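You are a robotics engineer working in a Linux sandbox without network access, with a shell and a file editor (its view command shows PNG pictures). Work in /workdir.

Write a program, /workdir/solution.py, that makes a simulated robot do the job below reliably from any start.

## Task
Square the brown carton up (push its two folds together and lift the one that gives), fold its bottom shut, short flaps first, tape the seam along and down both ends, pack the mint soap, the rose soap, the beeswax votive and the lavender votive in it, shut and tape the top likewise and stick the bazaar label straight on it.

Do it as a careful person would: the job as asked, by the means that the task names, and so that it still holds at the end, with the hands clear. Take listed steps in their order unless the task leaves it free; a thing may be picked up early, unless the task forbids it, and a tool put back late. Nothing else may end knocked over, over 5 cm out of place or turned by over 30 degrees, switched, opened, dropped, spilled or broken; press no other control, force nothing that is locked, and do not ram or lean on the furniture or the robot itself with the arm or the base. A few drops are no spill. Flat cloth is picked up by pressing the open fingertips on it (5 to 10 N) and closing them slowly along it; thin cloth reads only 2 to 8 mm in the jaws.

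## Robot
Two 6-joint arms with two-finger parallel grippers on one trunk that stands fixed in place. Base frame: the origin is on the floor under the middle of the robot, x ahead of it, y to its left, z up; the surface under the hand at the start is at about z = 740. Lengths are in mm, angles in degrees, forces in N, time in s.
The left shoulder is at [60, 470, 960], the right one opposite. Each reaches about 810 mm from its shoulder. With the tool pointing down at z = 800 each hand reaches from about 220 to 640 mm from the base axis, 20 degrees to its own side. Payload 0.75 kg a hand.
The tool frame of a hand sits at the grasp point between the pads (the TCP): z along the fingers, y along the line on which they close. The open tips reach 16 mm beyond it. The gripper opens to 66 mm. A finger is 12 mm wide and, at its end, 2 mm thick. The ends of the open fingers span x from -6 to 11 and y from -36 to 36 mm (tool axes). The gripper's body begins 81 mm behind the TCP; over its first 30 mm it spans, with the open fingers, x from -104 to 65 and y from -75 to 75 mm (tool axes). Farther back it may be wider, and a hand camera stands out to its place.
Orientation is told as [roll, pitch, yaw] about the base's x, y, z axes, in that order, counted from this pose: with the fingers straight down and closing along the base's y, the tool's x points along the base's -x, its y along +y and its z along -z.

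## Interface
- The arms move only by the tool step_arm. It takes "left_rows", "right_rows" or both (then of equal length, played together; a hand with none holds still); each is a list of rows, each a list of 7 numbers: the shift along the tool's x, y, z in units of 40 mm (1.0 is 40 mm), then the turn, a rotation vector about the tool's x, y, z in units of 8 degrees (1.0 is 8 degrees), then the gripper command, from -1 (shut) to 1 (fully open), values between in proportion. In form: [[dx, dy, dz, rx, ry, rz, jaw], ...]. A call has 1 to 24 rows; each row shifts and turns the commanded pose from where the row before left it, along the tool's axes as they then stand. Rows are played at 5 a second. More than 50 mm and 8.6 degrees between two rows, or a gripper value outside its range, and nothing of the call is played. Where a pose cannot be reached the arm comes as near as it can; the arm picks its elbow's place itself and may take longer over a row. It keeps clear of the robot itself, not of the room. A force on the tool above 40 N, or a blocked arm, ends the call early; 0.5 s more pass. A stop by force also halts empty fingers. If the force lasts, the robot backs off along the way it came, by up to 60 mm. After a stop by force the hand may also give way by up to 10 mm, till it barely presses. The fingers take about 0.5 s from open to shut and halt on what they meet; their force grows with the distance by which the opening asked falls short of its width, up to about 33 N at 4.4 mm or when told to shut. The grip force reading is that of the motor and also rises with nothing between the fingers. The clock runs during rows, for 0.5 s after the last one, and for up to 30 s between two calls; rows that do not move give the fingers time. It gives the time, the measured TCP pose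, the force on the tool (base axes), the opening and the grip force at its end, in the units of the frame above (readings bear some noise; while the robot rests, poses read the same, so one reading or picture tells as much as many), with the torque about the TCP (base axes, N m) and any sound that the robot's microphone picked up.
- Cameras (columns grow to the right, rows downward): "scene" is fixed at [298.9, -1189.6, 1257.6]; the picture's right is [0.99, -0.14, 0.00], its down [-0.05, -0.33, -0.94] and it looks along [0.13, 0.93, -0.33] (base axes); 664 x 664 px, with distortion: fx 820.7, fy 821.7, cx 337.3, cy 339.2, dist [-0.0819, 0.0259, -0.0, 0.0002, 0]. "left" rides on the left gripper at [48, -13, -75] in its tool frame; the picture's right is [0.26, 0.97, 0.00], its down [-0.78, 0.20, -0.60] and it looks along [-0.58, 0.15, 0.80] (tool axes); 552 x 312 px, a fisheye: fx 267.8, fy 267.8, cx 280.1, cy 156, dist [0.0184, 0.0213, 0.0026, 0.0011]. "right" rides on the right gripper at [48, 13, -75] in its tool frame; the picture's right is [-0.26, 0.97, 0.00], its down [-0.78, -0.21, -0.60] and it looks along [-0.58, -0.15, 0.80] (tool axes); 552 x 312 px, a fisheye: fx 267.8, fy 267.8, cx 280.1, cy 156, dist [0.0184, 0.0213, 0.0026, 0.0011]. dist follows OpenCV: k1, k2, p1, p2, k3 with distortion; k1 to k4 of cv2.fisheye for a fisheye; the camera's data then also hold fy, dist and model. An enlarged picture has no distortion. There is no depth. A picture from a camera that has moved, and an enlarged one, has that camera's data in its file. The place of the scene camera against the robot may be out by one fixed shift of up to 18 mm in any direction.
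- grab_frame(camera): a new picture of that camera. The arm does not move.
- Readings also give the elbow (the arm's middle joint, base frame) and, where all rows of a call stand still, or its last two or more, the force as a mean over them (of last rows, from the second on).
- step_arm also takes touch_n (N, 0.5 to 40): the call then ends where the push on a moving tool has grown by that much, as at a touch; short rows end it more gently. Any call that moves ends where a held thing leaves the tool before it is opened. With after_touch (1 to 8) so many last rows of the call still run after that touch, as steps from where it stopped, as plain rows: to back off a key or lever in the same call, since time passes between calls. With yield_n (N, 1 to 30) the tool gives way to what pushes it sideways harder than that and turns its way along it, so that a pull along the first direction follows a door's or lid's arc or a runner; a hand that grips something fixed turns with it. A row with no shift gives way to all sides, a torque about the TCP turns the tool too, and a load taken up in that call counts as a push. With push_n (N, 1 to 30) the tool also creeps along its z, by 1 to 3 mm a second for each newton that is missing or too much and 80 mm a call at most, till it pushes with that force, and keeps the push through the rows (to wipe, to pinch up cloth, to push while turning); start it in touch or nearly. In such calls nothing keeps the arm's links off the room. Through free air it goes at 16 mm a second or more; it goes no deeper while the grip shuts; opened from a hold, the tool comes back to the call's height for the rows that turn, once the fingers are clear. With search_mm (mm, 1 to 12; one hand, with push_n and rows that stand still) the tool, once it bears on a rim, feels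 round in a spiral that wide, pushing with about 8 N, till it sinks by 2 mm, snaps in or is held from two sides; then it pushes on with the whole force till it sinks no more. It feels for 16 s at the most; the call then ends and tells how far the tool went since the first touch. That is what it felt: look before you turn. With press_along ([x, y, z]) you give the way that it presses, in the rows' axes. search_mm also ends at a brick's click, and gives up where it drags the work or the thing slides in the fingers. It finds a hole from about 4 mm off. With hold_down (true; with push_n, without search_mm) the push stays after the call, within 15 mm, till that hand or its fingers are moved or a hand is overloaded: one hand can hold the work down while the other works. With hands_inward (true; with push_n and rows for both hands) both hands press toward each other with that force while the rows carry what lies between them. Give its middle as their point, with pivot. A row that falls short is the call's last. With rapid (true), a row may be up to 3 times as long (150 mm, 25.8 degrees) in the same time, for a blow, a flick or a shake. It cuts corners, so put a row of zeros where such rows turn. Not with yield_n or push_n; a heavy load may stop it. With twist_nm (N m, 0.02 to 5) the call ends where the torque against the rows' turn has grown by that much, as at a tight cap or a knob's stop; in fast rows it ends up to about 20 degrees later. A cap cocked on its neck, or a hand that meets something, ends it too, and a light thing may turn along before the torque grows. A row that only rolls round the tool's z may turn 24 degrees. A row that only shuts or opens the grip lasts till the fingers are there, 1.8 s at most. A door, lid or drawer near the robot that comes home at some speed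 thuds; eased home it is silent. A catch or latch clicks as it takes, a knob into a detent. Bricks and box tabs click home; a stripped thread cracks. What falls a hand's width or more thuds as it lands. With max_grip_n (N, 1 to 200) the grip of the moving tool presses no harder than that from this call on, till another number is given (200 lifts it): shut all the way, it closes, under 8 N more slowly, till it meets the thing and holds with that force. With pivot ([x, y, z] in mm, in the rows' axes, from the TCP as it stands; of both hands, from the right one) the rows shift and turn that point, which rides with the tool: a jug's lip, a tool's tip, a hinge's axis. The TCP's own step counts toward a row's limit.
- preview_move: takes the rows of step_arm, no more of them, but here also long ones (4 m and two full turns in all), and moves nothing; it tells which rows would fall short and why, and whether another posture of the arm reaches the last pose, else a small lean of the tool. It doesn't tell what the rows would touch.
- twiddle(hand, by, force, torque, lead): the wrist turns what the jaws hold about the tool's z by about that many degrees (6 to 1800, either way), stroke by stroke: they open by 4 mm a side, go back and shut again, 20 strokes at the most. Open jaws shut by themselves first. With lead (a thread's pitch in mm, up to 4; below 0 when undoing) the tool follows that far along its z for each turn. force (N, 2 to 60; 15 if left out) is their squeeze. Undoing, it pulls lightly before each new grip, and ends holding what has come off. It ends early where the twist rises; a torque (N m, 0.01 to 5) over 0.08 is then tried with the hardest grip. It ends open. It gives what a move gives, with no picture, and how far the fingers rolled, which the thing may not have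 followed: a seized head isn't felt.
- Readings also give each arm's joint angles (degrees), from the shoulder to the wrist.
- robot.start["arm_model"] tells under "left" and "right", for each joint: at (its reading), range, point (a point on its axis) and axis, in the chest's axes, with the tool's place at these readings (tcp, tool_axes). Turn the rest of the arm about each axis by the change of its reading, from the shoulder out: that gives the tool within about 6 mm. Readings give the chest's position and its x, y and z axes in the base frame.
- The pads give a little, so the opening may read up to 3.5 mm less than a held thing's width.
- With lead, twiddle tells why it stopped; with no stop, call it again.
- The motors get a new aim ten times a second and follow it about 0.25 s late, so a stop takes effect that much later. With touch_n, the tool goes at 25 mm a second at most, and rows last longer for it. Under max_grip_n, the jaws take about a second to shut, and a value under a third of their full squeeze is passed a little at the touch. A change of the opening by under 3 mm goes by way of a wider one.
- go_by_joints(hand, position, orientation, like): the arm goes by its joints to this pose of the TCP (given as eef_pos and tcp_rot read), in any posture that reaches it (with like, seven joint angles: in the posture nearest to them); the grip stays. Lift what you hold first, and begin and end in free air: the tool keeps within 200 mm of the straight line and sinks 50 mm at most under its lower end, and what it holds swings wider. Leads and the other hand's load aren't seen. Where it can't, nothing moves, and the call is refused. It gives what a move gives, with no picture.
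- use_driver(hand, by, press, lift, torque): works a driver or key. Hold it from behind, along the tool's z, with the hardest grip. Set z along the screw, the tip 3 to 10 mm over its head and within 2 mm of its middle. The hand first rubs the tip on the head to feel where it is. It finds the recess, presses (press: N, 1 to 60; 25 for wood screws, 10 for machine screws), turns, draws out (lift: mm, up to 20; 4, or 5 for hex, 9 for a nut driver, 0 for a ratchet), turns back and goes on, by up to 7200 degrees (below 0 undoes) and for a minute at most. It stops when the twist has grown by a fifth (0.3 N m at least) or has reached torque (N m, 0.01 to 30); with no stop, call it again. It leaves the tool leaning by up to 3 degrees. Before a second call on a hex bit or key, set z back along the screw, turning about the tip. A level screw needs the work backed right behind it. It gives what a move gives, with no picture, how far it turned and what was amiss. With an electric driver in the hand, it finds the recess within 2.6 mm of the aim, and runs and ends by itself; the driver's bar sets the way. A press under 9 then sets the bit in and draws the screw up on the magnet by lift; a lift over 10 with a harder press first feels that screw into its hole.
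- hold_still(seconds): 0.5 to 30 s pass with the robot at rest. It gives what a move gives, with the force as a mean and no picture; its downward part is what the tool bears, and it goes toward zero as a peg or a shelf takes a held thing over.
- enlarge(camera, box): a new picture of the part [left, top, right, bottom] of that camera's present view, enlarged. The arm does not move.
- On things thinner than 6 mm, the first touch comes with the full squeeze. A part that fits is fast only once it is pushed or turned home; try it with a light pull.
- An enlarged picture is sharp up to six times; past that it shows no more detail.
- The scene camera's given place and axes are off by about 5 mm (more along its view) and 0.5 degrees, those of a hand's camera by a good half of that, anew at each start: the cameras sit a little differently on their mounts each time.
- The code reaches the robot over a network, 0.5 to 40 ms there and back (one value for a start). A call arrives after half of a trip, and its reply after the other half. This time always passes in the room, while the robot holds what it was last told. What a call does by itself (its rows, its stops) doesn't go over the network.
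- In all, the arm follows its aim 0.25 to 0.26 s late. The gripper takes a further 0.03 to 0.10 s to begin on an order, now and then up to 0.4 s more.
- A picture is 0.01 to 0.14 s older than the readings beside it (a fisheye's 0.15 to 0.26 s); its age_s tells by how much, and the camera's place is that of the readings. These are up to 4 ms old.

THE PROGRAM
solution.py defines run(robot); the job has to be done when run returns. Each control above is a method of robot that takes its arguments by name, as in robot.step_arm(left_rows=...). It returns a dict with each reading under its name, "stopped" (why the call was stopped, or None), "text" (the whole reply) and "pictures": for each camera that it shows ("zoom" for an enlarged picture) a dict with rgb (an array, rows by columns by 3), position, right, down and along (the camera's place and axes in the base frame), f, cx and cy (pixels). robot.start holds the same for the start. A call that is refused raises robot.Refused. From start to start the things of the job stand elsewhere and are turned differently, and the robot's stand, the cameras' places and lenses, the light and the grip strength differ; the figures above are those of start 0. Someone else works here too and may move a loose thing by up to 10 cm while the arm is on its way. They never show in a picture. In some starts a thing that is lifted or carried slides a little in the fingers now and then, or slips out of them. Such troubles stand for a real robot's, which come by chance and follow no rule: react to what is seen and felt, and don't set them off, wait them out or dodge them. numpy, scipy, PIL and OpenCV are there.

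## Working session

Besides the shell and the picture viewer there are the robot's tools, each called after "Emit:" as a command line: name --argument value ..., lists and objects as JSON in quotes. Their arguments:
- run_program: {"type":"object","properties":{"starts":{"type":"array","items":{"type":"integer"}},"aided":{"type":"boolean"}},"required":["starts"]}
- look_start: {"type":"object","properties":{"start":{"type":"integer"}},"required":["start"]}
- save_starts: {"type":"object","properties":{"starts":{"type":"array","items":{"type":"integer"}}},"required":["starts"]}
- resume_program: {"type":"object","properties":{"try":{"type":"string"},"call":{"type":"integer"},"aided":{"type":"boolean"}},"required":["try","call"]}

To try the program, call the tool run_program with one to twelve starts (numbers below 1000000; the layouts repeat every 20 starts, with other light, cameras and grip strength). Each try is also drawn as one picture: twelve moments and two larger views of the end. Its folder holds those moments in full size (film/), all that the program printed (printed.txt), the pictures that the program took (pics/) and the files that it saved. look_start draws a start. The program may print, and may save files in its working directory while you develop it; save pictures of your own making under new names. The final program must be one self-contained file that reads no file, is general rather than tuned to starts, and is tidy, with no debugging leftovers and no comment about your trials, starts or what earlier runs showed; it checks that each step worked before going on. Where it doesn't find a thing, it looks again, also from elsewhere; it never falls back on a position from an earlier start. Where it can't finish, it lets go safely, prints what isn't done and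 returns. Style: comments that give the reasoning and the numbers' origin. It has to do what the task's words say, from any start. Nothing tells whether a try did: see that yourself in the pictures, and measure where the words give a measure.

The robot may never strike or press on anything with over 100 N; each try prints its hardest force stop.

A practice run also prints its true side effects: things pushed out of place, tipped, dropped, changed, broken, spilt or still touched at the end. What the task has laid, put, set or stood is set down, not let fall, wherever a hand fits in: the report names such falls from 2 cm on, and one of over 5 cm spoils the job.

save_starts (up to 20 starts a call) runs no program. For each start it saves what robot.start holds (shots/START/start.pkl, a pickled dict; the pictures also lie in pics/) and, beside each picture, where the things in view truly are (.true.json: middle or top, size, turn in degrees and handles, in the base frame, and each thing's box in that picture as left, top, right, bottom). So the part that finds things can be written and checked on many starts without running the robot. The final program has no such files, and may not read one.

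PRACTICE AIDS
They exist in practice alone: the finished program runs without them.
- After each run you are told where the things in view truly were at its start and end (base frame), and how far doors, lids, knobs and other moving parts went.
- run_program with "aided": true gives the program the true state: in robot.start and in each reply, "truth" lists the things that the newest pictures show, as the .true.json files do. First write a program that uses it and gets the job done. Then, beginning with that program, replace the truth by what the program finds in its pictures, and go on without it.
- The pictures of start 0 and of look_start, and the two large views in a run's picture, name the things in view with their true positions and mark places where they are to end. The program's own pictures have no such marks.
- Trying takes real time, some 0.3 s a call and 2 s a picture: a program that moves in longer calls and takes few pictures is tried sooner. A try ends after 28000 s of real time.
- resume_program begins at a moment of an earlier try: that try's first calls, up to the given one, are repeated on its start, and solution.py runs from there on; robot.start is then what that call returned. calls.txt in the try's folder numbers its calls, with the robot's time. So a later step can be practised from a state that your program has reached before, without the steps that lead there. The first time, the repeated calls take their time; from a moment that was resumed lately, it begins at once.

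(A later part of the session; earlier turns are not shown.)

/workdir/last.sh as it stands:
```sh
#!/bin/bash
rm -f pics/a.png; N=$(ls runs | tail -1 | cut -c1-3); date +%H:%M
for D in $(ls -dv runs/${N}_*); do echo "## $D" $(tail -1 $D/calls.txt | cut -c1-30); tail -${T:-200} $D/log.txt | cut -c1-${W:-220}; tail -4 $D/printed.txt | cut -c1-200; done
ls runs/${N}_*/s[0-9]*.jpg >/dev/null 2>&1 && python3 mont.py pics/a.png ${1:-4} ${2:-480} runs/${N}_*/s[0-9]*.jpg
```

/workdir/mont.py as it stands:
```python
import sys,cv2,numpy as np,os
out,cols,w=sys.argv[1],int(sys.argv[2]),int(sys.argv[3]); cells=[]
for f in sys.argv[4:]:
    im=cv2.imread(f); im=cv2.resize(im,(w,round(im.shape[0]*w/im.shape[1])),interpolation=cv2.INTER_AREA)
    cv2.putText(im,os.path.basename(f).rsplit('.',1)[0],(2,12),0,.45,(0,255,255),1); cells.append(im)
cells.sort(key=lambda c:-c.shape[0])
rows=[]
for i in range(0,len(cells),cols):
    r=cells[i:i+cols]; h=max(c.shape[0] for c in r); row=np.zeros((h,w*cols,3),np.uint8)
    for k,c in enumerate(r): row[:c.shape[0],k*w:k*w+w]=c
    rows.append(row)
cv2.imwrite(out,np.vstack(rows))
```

View /workdir/pics/a.png

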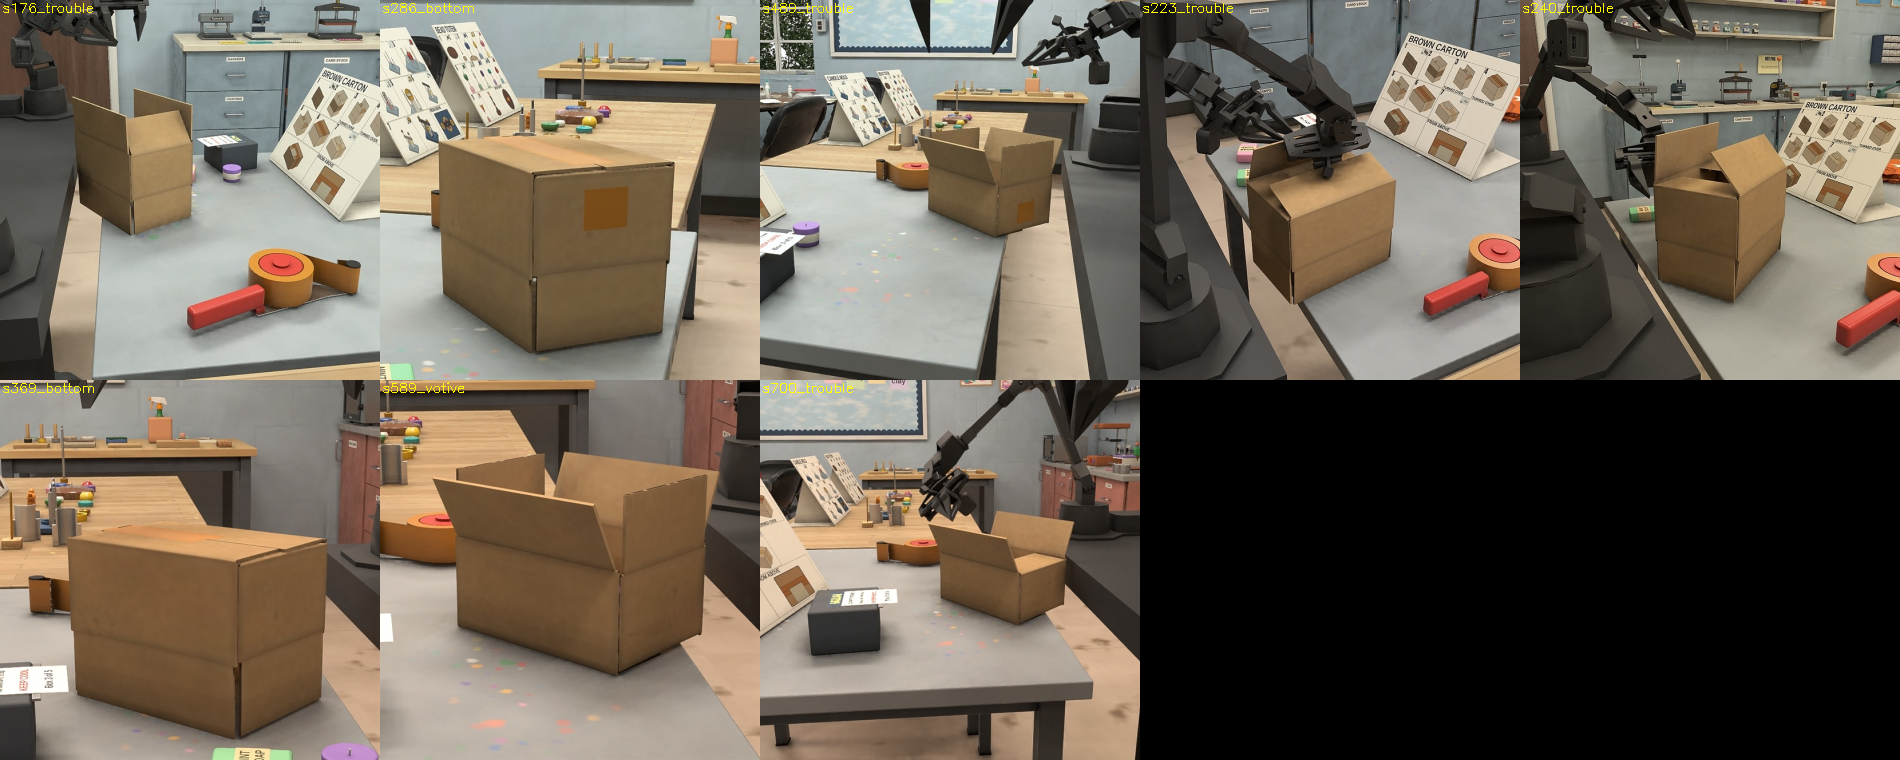

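```bash
cd /workdir; cat /tmp/t.py /tmp/a1.py; cat flib.py
```

```text
exec(open('/workdir/flib.py').read())
run,a,b=sys.argv[1],int(sys.argv[2]),int(sys.argv[3]); hands=sys.argv[4:] or ['left','right']
for n,name,k,r,o in trace(run,a,b):
    print(n,round(r['t'],1),[len(v) for x,v in k.items() if 'rows' in x],*[f"{h[0]} {o[h][0].round()} o{r[h+'_opening']:.0f} F{np.round(r[h+'_wrist_force'])}" for h in hands],r.get('heard') or '',(r.get('stopped') or '')[:50])
import sys; sys.path.insert(0,'/workdir')
from flib import *
import base64,zlib
run,a,b=sys.argv[1],int(sys.argv[2]),int(sys.argv[3])
c=Carton.standing(*map(float,sys.argv[4:7]),88,*[0]*8); p,R=gun_in_hand(vec(-43.5,-17.3,-5.9,47,.5,0))
for n,name,k,r,o in trace(run,a,b):
    tip,ax=o['right']; ro=(tip-ax[:,2]*16+ax@(p+R@ROLLER)-c.top)@c.R
    print(n,len(k.get('left_rows',[])),len(k.get('right_rows',[])),'roller',ro.round(),'o',r['right_opening'],'left',((o['left'][0]-c.top)@c.R).round(),r.get('heard') or '')
import json,glob,pickle,sys,time,os
for f in sorted(glob.glob('/workdir/fin/*.py')): exec(compile(open(f).read(),f,'exec'))
np.set_printoptions(suppress=True,linewidth=200,precision=1)
def truth(s):
    T={}
    for f in glob.glob(f'/workdir/shots/{s}/pics/*.true.json'):
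        d=json.load(open(f))
        for t in (d if isinstance(d,list) else d['things']): T[t['name']]=t
    return T
def draw(view,groups,k=1.0,pitch=4):
    im=cv2.resize(view.rgb[...,::-1],None,fx=k,fy=k,interpolation=cv2.INTER_CUBIC).copy()
    for boxes in groups:
        i,l,n=map(np.concatenate,zip(outline(view,boxes,(),False,pitch),outline(view,boxes,(),True,pitch)))
        if len(i):
            for p in view.pixels(placed(boxes,i,l)): cv2.circle(im,tuple(int(a) for a in ((p+.5)*k-.5)*8),6,(255,0,0),-1,cv2.LINE_AA,3)
    return im
def grid(ims,cols):
    ims=list(ims); ims+=[0*ims[0]]*(-len(ims)%cols); cv2.imwrite('/workdir/pics/a.png',np.vstack([np.hstack(ims[i:i+cols]) for i in range(0,len(ims),cols)]))
def records(run,name='rec.pkl'):
    f=open(sorted(glob.glob(f'/workdir/runs/{run}') or glob.glob(f'/workdir/runs/{run}*'))[-1]+'/'+name,'rb')
    while True:
        try: yield pickle.load(f)
        except EOFError: return
def load_views(run,errors=None):
    out=[]
    for d in records(run,'views.pkl'):
        h=d['hand']; rd,op,er=d['arms'][h]
        E={k:Errors.of(a[2]) if errors is None else errors[k] for k,a in d['arms'].items()}
        v=View(d['pic'],h,*rd).corrected(E[h])
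        for k,(r,o,_) in d['arms'].items():
            pts,rad=arm_balls(k,r[2]+E[k].joints,hand_balls(k,o)); v.hide(pts[0],rad)
        v.info=d; out.append(v)
    return out
def true_places(T):
    P={}
    if 'brown carton back wall' in T:
        az=T['brown carton inside']['yaw']; P['flat carton']=vec(*(np.array(T['brown carton back wall']['centre'])-heading(az)*75)[:2],az)
    for n,m,d in [(g,g,0) for g in GOODS]+[('tape gun','red tape gun',0),('label','bazaar label',90)]:
        if m in T: P[n]=vec(*T[m]['centre'][:2],T[m]['yaw']+d)
    return P
def cal(s):
    pl,E=pickle.load(open(f'/tmp/cal{s}.pkl','rb')); return pl,{h:Errors.of(E[h]) for h in E}
def trace(run,a,b):
    """(n, name, kwargs, reply, {hand:(tip,axes)}) with the calibrated errors"""
    E=None
    for d in records(run,'views.pkl'): E={k:Errors.of(x[2]) for k,x in d['arms'].items()}
    for n,name,k,r in records(run):
        if a<=n<=b and 'left_eef_pos' in r:
            out={}
            for h in SIDE:
                arm=Arm(h,r); arm.correct(E[h]); out[h]=(arm.tip,arm.axes)
            yield n,name,k,r,out

def versus(c,info,end):
    """errors of a fitted standing carton against the fresh truth: per flap (hinge error, angle error)"""
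    out=[]
    for n in ('left','right','front','back'):
        m=f'brown carton {n} {end} flap'
        if m in info['truth']:
            t=info['truth'][m]; k=min(range(4),key=lambda k:norm(c.hinge(k)-t['pivot'])); out.append((k,c.hinge(k)-t['pivot'],round(t['now']),round(c.folds[k]-t['now'])))
    return ' '.join(f'{k}:{d.round()} {a}{e:+d}' for k,d,a,e in sorted(out,key=lambda o:o[0]))
```

```bash
cd /workdir; W=150 T=70 ./last.sh 5 380 | grep -v "^$" | head -190
```

```text
01:31
## runs/079_start0 176 421.1 s enlarge
   [79] see [507.  20. -97.  81.] 0.89 297
[79] t=175 square the carton | inside nan -98.0 tilt nan walls [80.8, 80.8, 99.2] bottom [0.4, -0.0, 0.0, 0.0] top [0.0, -0.0, 0.1, 0.0]
   [92] see [ 395. -197.  133.   80.    0.   -1.    2.   -0.] 0.88 233
   [105] see [ 402. -224.  127.   84.   35.   -3.    2.    0.] 0.89 256
   [114] see [ 396. -215.  125.   87.   97.   -4.    2.    1.] 0.89 254
   [124] see [ 379. -195.  125.   87.   90.   -3.   12.    1.] 0.72 223
   [135] see [ 400. -223.  125.   87.   89.   -4.   26.    1.] 0.82 222
   [145] see [ 383. -204.  124.   87.   88.   -3.   33.    1.] 0.67 212
   [147] see [ 382. -204.  124.   88.   88.   -4.   34.   -1.] 0.7 293
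   [155] see [ 353. -152.  124.   87.   89.   -6.   33.    1.] 0.77 261
   [166] see [ 341. -130.  123.   88.   88.   -7.   35.    0.] 0.73 255
   [174] see [315. -78. 123.  88.  94.  -6.  35.  -1.] 0.73 267
[174] TROUBLE fold the bottom's short flaps a short flap does not stay down
## runs/079_start2 223 451.2 s enlarge
   [53] left set the beeswax votive down: gap 26 worth 9 az -75 lean 28
   [66] left reach the left fold: gap 2 worth -8 az -78 lean 37
   [101] see [ 533.  -16. -110.   81.] 0.85 251
[101] t=199 square the carton | inside nan -110.0 tilt nan walls [80.1, 80.1, 99.9] bottom [0.0, -0.0, 0.0, 0.0] top [0.0, -0.0, 0.2, 0.0]
   [112] see [ 391. -195.  133.   79.    4.   -0.    1.   -2.] 0.9 262
   [125] see [ 396. -219.  128.   84.   36.   -2.    1.   -1.] 0.88 271
   [133] see [ 393. -217.  127.   84.  149.   -2.    2.   -1.] 0.91 285
   [143] see [ 385. -190.  123.   87.  121.   -2.   32.   -1.] 0.78 262
   [153] see [ 370. -166.  122.   87.  123.   -2.   32.   -1.] 0.76 262
   [162] see [ 357. -147.  122.   87.  125.   -2.   34.   -1.] 0.79 287
   [171] see [ 368. -158.  120.   88.   90.   -6.   92.   -2.] 0.72 259
[171] t=356 fold the bottom's short flaps | inside nan -61.0 tilt nan walls [87.4, 87.4, 92.6] bottom [91.7, 94.8, -1.4, -1.3] top [-0.0, -0.0, 0.2, 1
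   [184] see [ 397. -196.  134.   88.   90.   -5.   92.   -2.] 0.73 230
   [209] see [ 350. -249.  151.   88.   91.  100.   93.   -4.] 0.81 133
  [221] STOP stopped in row 1 (left hand): the force on the tool passed its limit at 40 N (th
[221] TROUBLE shut and tape the bottom the left hand was stopped: stopped in row 1 (left hand): the force on the tool passed its limit at 40 N (the re
## runs/079_start5 240 533.9 s enlarge
   [61] right set the beeswax votive down: gap 29 worth 9 az 15 lean 28
   [77] left reach the left fold: gap 2 worth 1 az -92 lean 32
   [106] see [444. -50. -93.  81.] 0.83 271
[106] t=222 square the carton | inside nan -93.0 tilt nan walls [80.3, 80.3, 99.7] bottom [0.0, -0.0, 0.1, 0.0] top [1.3, -0.0, 0.1, 0.0]
   [119] see [ 387. -194.  134.   79.    5.    0.    1.   -3.] 0.84 232
   [130] see [ 398. -224.  127.   84.   34.   -2.    0.   -2.] 0.83 242
   [140] see [ 406. -245.  125.   85.   36.   -2.    0.   -3.] 0.81 240
   [147] see [ 397. -237.  122.   87.  107.   -2.    1.   -2.] 0.85 235
   [157] see [ 388. -212.  122.   87.  101.   -2.   11.   -2.] 0.79 236
   [168] see [ 374. -191.  123.   87.   91.   -5.   49.   -2.] 0.73 252
   [177] see [ 385. -202.  122.   88.   91.   -5.   92.   -2.] 0.7 220
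[177] t=392 fold the bottom's short flaps | inside nan -58.0 tilt nan walls [87.4, 87.4, 92.6] bottom [92.4, 94.1, -1.4, -1.3] top [1.2, -0.0, 0.6, 1.
   [193] see [ 400. -196.  133.   88.   91.   -5.   92.   -2.] 0.72 227
   [217] see [ 332. -257.  131.   92.   93.   94.   92.    2.] 0.79 112
   [234] see [ 375. -204.  125.   92.   93.   94.   92.   90.] 0.33 40
   [236] see [ 371. -207.  128.   89.   94.   94.   92.   91.] 0.33 76
   [238] see [ 316. -254.  125.   86.   93.   79.   91.   82.] 0.37 118
[238] TROUBLE shut and tape the bottom the carton is not seen standing
## runs/079_start9 700 1360.9 s enlarge
   [53] left set the lavender votive down: gap 12 worth 9 az -150 lean 28
   [98] see [ 356. -112.  -89.   79.] 0.8 181
[98] t=199 square the carton | inside nan -89.0 tilt nan walls [79.2, 79.2, 100.8] bottom [0.0, -0.0, 0.2, 0.0] top [0.0, -0.0, 0.2, 0.0]
   [110] see [ 392. -198.  133.   78.    7.    1.    1.   -3.] 0.9 260
   [122] see [ 397. -230.  125.   84.   32.   -2.    0.   -2.] 0.82 240
   [132] see [ 404. -246.  123.   85.   37.   -1.    0.   -2.] 0.83 247
   [140] see [ 396. -239.  119.   87.  106.   -1.    1.   -2.] 0.92 241
   [151] see [ 385. -213.  118.   87.   86.   -1.   33.   -1.] 0.8 258
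   [160] see [ 374. -189.  117.   87.   86.   -1.   35.   -1.] 0.79 263
  [163] STOP stopped in row 18 (right hand): the held thing left the tool; the commanded pose
   [168] see [ 385. -205.  116.   88.   86.   -5.   93.   -2.] 0.71 237
[168] t=364 fold the bottom's short flaps | inside nan -64.0 tilt nan walls [87.4, 87.4, 92.6] bottom [87.2, 94.8, -1.4, -1.3] top [-0.0, 0.0, 0.1, 1.
   [186] see [ 403. -195.  133.   88.   86.   -5.   94.   -3.] 0.72 231
   [212] see [ 363. -253.  146.   87.   87.   56.   94.   10.] 0.71 135
   [217] see [ 368. -239.  148.   87.   88.   34.   94.   -3.] 0.85 241
   [235] see [ 400. -192.  136.   88.   88.   30.   91.   -3.] 0.8 230
   [261] see [ 397. -197.  137.   89.   93.   91.   89.   -1.] 0.89 195
   [278] see [ 394. -200.  138.   88.   93.   87.   89.   91.] 0.96 108
    [310] press_wall 13.0 0
  [329] heard snap
    [340] press_wall -14.25 0
    [343] lay_strip False 
   [367] see [ 399. -192.  138.   88.   93.   86.   89.   88.] 0.82 175
[367] t=706 shut and tape the bottom | inside nan -42.0 tilt nan walls [87.4, 87.4, 92.6] bottom [90.6, 91.9, 90.3, 90.4] top [-0.0, 0.0, 1.7, 2.0]
   [370] left turn the carton over: gap 2 worth -4 az -42 lean 72
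   [390] see [ 402. -196.  132.   93.    0.   -2.    0.   -2.] 0.85 205
   [419] see [ 349. -237.  132.   91.    2.  -13.   -1.  -28.] 0.78 172
   [421] left spread the long flaps: gap -1 worth -10 az -40 lean 50
   [444] see [ 341. -242.  131.   92.    2.  -23.   -1.  -31.] 0.75 183
[444] t=856 spread the top's long flaps | inside nan -49.0 tilt nan walls [87.4, 87.4, 92.6] bottom [89.9, 89.9, 90.2, 90.1] top [-0.0, 0.0, -26.2, -2
   [453] right set the mint soap down: gap 6 worth -18 az 67 lean 26
   [472] see [ 345. -238.  131.   93.    1.  -23.   -0.  -31.] 0.76 188
   [482] left set the rose soap down: gap 16 worth 7 az -105 lean 28
   [509] right set the rose soap down: gap 9 worth 5 az -121 lean 26
   [529] see [ 344. -237.  131.   92.    1.  -23.   -1.  -30.] 0.75 206
   [539] right set the beeswax votive down: gap 0 worth -16 az 6 lean 26
   [558] see [ 349. -232.  131.   93.    0.  -23.   -0.  -30.] 0.78 201
   [566] right set the lavender votive down: gap 1 worth -2 az -164 lean 26
   [588] see [ 345. -237.  132.   91.    5.  -22.   -1.  -30.] 0.77 194
[588] t=1110 pack the lavender votive | inside nan -48.0 tilt nan walls [87.4, 87.4, 92.6] bottom [89.7, 89.7, 90.0, 90.0] top [-0.0, 0.0, -26.1, -21.
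   [602] see [ 354. -242.  132.   92.   17.  -22.   -1.  -30.] 0.8 218
   [612] see [ 335. -223.  131.   92.   39.  -22.   -2.  -30.] 0.86 248
  [617] STOP stopped in row 14 (right hand): the held thing left the tool; the commanded pose
   [622] see [ 334. -221.  130.   92.   88.  -23.   -1.  -30.] 0.83 199
   [635] see [ 327. -215.  129.   93.   87.  -23.   17.  -31.] 0.79 252
   [647] see [ 319. -204.  129.   93.   88.  -23.   51.  -26.] 0.82 234
   [658] see [ 324. -208.  129.   93.   89.  -23.   87.  -29.] 0.84 202
[658] t=1268 fold the top's short flaps | inside nan -51.0 tilt nan walls [87.4, 87.4, 92.6] bottom [89.7, 89.7, 90.0, 90.0] top [89.5, 89.4, -26.1, -
   [661] left shift the carton: gap -36 worth -111 az -51 lean 72
   [683] see [ 324. -209.  129.   93.   92.  -22.   88.  -29.] 0.87 212
   [685] left shift the carton: gap -36 worth -110 az -51 lean 72
[699] TROUBLE shut and tape the top the left arm stays short of [ 320.  240. 1090.]
## runs/079_start12 489 937.0 s enlarge
   [84] see [454.  17. -91.  80.] 0.88 269
[84] t=194 square the carton | inside nan -91.0 tilt nan walls [80.1, 80.1, 99.9] bottom [0.0, -0.0, 0.0, 0.0] top [0.0, -0.0, 0.1, 0.0]
   [96] see [ 387. -194.  133.   80.    3.    1.   -1.   -3.] 0.9 253
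   [107] see [ 392. -221.  125.   84.   37.   -1.   -0.   -3.] 0.84 247
   [115] see [ 386. -215.  121.   87.  109.   -1.    1.   -3.] 0.9 249
   [126] see [ 377. -195.  121.   87.  103.   -4.   36.   -3.] 0.77 248
   [136] see [ 389. -210.  119.   88.   94.   -4.   93.   -3.] 0.74 234
[136] t=312 fold the bottom's short flaps | inside nan -60.0 tilt nan walls [87.4, 87.4, 92.6] bottom [94.7, 94.7, -1.4, -1.3] top [-0.0, -0.0, 0.0, 1
   [154] see [ 403. -199.  133.   87.   94.   -4.   94.   -3.] 0.8 259
   [179] see [ 411. -189.  129.   89.   90.   90.   89.    0.] 0.94 154
   [195] see [ 412. -194.  130.   87.   90.   85.   89.   89.] 0.94 100
    [227] press_wall 14.25 0
  [251] heard snap, rip
    [256] press_wall -14.25 1
  [258] heard snap
    [259] lay_strip False 
   [282] see [ 417. -190.  130.   88.   90.   84.   89.   89.] 0.68 145
   [284] see [ 417. -191.  130.   87.   91.   89.   89.   88.] 0.94 249
[284] t=577 shut and tape the bottom | inside nan -49.0 tilt nan walls [87.4, 87.4, 92.6] bottom [92.5, 90.7, 90.3, 90.3] top [-0.0, -0.0, 1.8, 1.7]
   [303] see [ 402. -198.  133.   93.   -0.   -1.   -1.   -1.] 0.8 183
   [330] see [ 358. -233.  135.   92.    0.  -11.   -2.  -26.] 0.82 186
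   [353] see [ 319. -268.  137.   92.    1.  -21.   -2.  -31.] 0.85 175
[353] t=719 spread the top's long flaps | inside nan -43.0 tilt nan walls [87.4, 87.4, 92.6] bottom [89.9, 89.9, 90.2, 90.1] top [-0.0, -0.0, -26.0, -
   [362] left set the mint soap down: gap 15 worth 9 az -105 lean 28
   [387] right set the mint soap down: gap 7 worth -12 az 73 lean 26
   [406] see [ 319. -270.  137.   93.    1.  -20.   -1.  -32.] 0.78 201
   [415] left set the rose soap down: gap 15 worth 9 az -105 lean 28
   [437] right set the rose soap down: gap 9 worth 5 az -115 lean 26
   [461] see [ 326. -271.  137.   93.    1.  -21.   -1.  -31.] 0.81 208
   [470] right set the beeswax votive down: gap 2 worth -21 az 12 lean 30
   [488] see [ 326. -270.  138.   92.    3.  -21.   -1.  -31.] 0.81 205
[488] TROUBLE pack the lavender votive no way is found to move the lavender votive
```

```bash
cd /workdir; python3 /tmp/a1.py 079_start12 208 260 412 -194 130; echo; python3 /tmp/a1.py 079_start9 294 344 394 -200 138
```

```text
209 0 24 roller [-182.  -29.   14.] o 21.7 left [65. -6.  1.] 
210 0 10 roller [-151.   22.   19.] o 21.7 left [65. -6.  1.] 
211 0 1 roller [-157.   18.   22.] o 21.7 left [65. -6.  1.] 
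212 0 1 roller [-156.   15.   22.] o 21.7 left [65. -6.  1.] 
213 0 1 roller [-152.   12.   25.] o 21.7 left [65. -6.  1.] 
215 0 5 roller [-146.   13.  -54.] o 21.7 left [65. -6.  1.] 
216 0 1 roller [-145.   14.  -53.] o 21.7 left [65. -6.  1.] 
217 0 1 roller [-145.   14.  -48.] o 21.7 left [65. -6.  1.] 
218 0 5 roller [-127.   13.  -48.] o 21.7 left [65. -6.  1.] 
219 0 2 roller [-126.   12.  -49.] o 21.8 left [65. -6.  1.] 
220 0 2 roller [-124.   13.  -48.] o 21.8 left [65. -6.  1.] 
221 0 2 roller [-122.   12.  -48.] o 21.8 left [65. -6.  1.] 
222 0 2 roller [-119.   12.  -48.] o 22.2 left [65. -6.  1.] 
223 0 2 roller [-118.   12.  -48.] o 22.3 left [65. -6.  1.] 
224 0 2 roller [-115.   10.  -48.] o 22.5 left [65. -6.  1.] 
225 0 2 roller [-111.   10.  -48.] o 22.9 left [65. -6.  1.] 
226 0 2 roller [-110.   10.  -48.] o 23.0 left [65. -6.  1.] 
227 0 2 roller [-110.   11.  -48.] o 23.0 left [65. -6.  1.] 
228 0 8 roller [-108.   13.   -7.] o 23.4 left [65. -6.  1.] rip
229 0 1 roller [-107.   10.   -1.] o 23.4 left [65. -6.  1.] rip
230 0 1 roller [-106.   11.    4.] o 23.4 left [65. -6.  1.] 
231 0 1 roller [-106.   11.    8.] o 23.4 left [65. -7.  1.] 
232 0 1 roller [-105.   11.   11.] o 23.4 left [65. -7.  1.] 
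233 0 1 roller [-100.    8.   18.] o 23.4 left [65. -7.  1.] rip
234 0 1 roller [-66.   3.  27.] o 21.6 left [65. -7.  1.] 
235 0 10 roller [-94.  11.  19.] o 21.6 left [65. -7.  1.] 
236 0 17 roller [ 7. 10. 19.] o 21.6 left [65. -7.  1.] rip, rip, rip
237 3 0 roller [ 7. 10. 19.] o 21.6 left [62. -7. 23.] 
238 6 0 roller [ 7. 10. 19.] o 21.6 left [  30. -101.   56.] 
239 0 24 roller [96. 17. 12.] o 22.0 left [  30. -100.   55.] rip, rip, rip, rip
240 0 3 roller [107.  17.  11.] o 22.0 left [  30. -100.   54.] 
241 12 0 roller [107.  17.  11.] o 22.0 left [ 33. -18.   1.] 
242 0 1 roller [116.  17.  11.] o 22.0 left [ 34. -18.   1.] 
243 0 1 roller [119.  17.  11.] o 22.0 left [ 34. -18.   1.] 
244 0 1 roller [124.  17.  11.] o 22.0 left [ 34. -18.   1.] 
245 0 1 roller [138.  20.   0.] o 21.7 left [ 34. -18.   1.] 
246 0 5 roller [135.  18. -16.] o 21.9 left [ 33. -18.   1.] 
247 0 2 roller [134.  20. -16.] o 22.0 left [ 33. -18.   1.] 
248 0 2 roller [133.  19. -16.] o 22.0 left [ 33. -18.   1.] 
249 0 2 roller [132.  18. -16.] o 22.0 left [ 33. -18.   1.] 
250 0 2 roller [131.  18. -14.] o 22.2 left [ 33. -18.   1.] 
251 0 2 roller [130.  18. -14.] o 22.2 left [ 33. -18.   1.] snap, rip
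252 0 2 roller [127.  18. -15.] o 22.1 left [ 33. -18.   1.] 
253 0 2 roller [125.  17. -15.] o 22.4 left [ 33. -18.   1.] 
254 0 2 roller [123.  16. -16.] o 22.6 left [ 33. -18.   1.] 
255 0 2 roller [122.  16. -16.] o 23.1 left [ 33. -18.   1.] 
256 0 2 roller [120.  16. -16.] o 23.1 left [ 33. -18.   1.] 
257 0 11 roller [120.  16. -60.] o 23.2 left [ 33. -18.   1.] rip
258 0 22 roller [153.  17.  67.] o 22.6 left [ 33. -18.   1.] snap
259 9 0 roller [153.  17.  67.] o 22.6 left [ 32. -98.  59.] 
260 0 24 roller [ 152. -190.  348.] o 22.0 left [ 32. -98.  59.] 

295 0 24 roller [-151.   22.   50.] o 21.9 left [63. -3.  1.] 
296 0 8 roller [-143.   18.   23.] o 21.9 left [63. -3.  1.] 
297 0 1 roller [-148.   16.   24.] o 21.9 left [63. -3.  1.] 
298 0 1 roller [-149.   14.   27.] o 21.9 left [63. -3.  1.] 
300 0 5 roller [-146.   12.  -53.] o 21.9 left [63. -3.  1.] 
301 0 1 roller [-143.   14.  -48.] o 21.9 left [63. -3.  1.] 
302 0 5 roller [-125.   14.  -47.] o 21.9 left [63. -3.  1.] 
303 0 2 roller [-123.   14.  -47.] o 22.1 left [63. -3.  1.] 
304 0 2 roller [-120.   14.  -47.] o 21.9 left [63. -3.  1.] 
305 0 2 roller [-117.   12.  -47.] o 22.6 left [63. -3.  1.] 
306 0 2 roller [-114.   12.  -46.] o 22.6 left [63. -3.  1.] 
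307 0 2 roller [-111.   10.  -46.] o 23.2 left [63. -3.  1.] 
308 0 2 roller [-111.   10.  -46.] o 23.2 left [63. -3.  1.] 
309 0 2 roller [-111.   10.  -46.] o 23.2 left [63. -3.  1.] 
310 0 2 roller [-106.    9.  -46.] o 23.9 left [63. -3.  1.] 
311 0 8 roller [-100.    8.   -3.] o 24.7 left [63. -3.  1.] rip, rip
312 0 1 roller [-99.   7.   2.] o 24.7 left [63. -3.  1.] 
313 0 1 roller [-99.   9.   4.] o 24.7 left [63. -3.  1.] 
314 0 1 roller [-99.   8.   8.] o 24.7 left [63. -3.  1.] 
315 0 1 roller [-98.   7.  12.] o 24.7 left [63. -3.  1.] 
316 0 1 roller [-95.   5.  17.] o 24.7 left [63. -3.  1.] rip
317 0 1 roller [-93.   5.  20.] o 24.7 left [63. -3.  1.] 
318 0 1 roller [-68.   1.  27.] o 21.9 left [63. -4.  1.] 
319 0 11 roller [-92.  14.  18.] o 21.9 left [63. -4.  1.] 
320 0 17 roller [11. 15. 18.] o 21.9 left [63. -4.  1.] rip, rip, rip
321 3 0 roller [11. 15. 18.] o 21.9 left [63. -4. 29.] 
322 4 0 roller [11. 15. 18.] o 21.9 left [ 31. -99.  58.] 
323 0 24 roller [97. 21.  8.] o 22.3 left [ 31. -98.  58.] 
324 0 3 roller [106.  22.   7.] o 22.3 left [ 31. -98.  58.] 
325 12 0 roller [107.  21.   7.] o 22.3 left [ 31. -15.   1.] 
326 0 1 roller [115.  21.   6.] o 22.4 left [ 31. -15.   1.] 
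327 0 1 roller [120.  22.   6.] o 22.4 left [ 31. -15.   1.] 
328 0 1 roller [122.  22.   6.] o 22.4 left [ 31. -15.   1.] 
329 0 1 roller [136.  25.  -0.] o 21.8 left [ 31. -15.   1.] snap
330 0 5 roller [133.  24. -18.] o 22.0 left [ 31. -15.   1.] 
331 0 2 roller [132.  23. -18.] o 22.0 left [ 31. -15.   1.] 
332 0 2 roller [132.  23. -18.] o 21.8 left [ 31. -15.   1.] 
333 0 2 roller [130.  23. -18.] o 21.8 left [ 31. -15.   1.] 
334 0 2 roller [129.  24. -18.] o 22.3 left [ 31. -15.   1.] 
335 0 2 roller [126.  23. -18.] o 22.3 left [ 31. -15.   1.] 
336 0 2 roller [123.  24. -17.] o 23.2 left [ 31. -15.   1.] 
337 0 2 roller [121.  24. -18.] o 23.3 left [ 31. -15.   1.] 
338 0 2 roller [121.  24. -18.] o 23.3 left [ 31. -15.   1.] 
339 0 2 roller [121.  24. -19.] o 23.3 left [ 31. -15.   1.] 
340 0 2 roller [119.  23. -19.] o 23.7 left [ 30. -15.   1.] 
341 0 11 roller [117.  26. -65.] o 24.1 left [ 30. -15.   1.] 
342 0 22 roller [154.  22.  63.] o 24.1 left [ 30. -15.   1.] 
343 9 0 roller [155.  22.  64.] o 23.8 left [ 31. -97.  52.] 
344 0 24 roller [ -39. -135.  186.] o 21.9 left [ 31. -97.  56.] 
```

```bash
cd /workdir; ls runs/079_start12 runs/079_start12/pics | head -60; python3 - <<'E'
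import cv2,numpy as np
a=cv2.imread('runs/079_start12/s286_bottom.jpg'); b=cv2.imread('runs/079_start9/s369_bottom.jpg'); print(a.shape,b.shape)
cv2.imwrite('pics/a.png',np.hstack([cv2.resize(a,(700,700)),cv2.resize(b,(700,700))]))
E
```

```text
runs/079_start12:
calls.txt
ck_136_3.txt
ck_286_4.txt
ck_303_5.txt
ck_353_6.txt
ck_406_7.txt
ck_44_0.txt
ck_461_8.txt
ck_488_9.txt
ck_84_1.txt
ck_96_2.txt
film
film.png
log.txt
pics
printed.txt
rec.pkl
s286_bottom.jpg
s489_trouble.jpg
solution.py
views.pkl

runs/079_start12/pics:
000_left.json
000_left.png
000_right.json
000_right.png
000_scene.json
000_scene.png
001_left.json
001_left.png
002_right.json
002_right.png
007_left.json
007_left.png
011_left.json
011_left.png
015_left.json
015_left.png
019_left.json
019_left.png
021_left.json
021_left.png
025_left.json
025_left.png
029_left.json
029_left.png
033_right.json
033_right.png
037_right.json
037_right.png
041_right.json
041_right.png
044_right.json
044_right.png
046_right.json
046_right.png
050_right.json
050_right.png
(664, 664, 3) (664, 664, 3)
```

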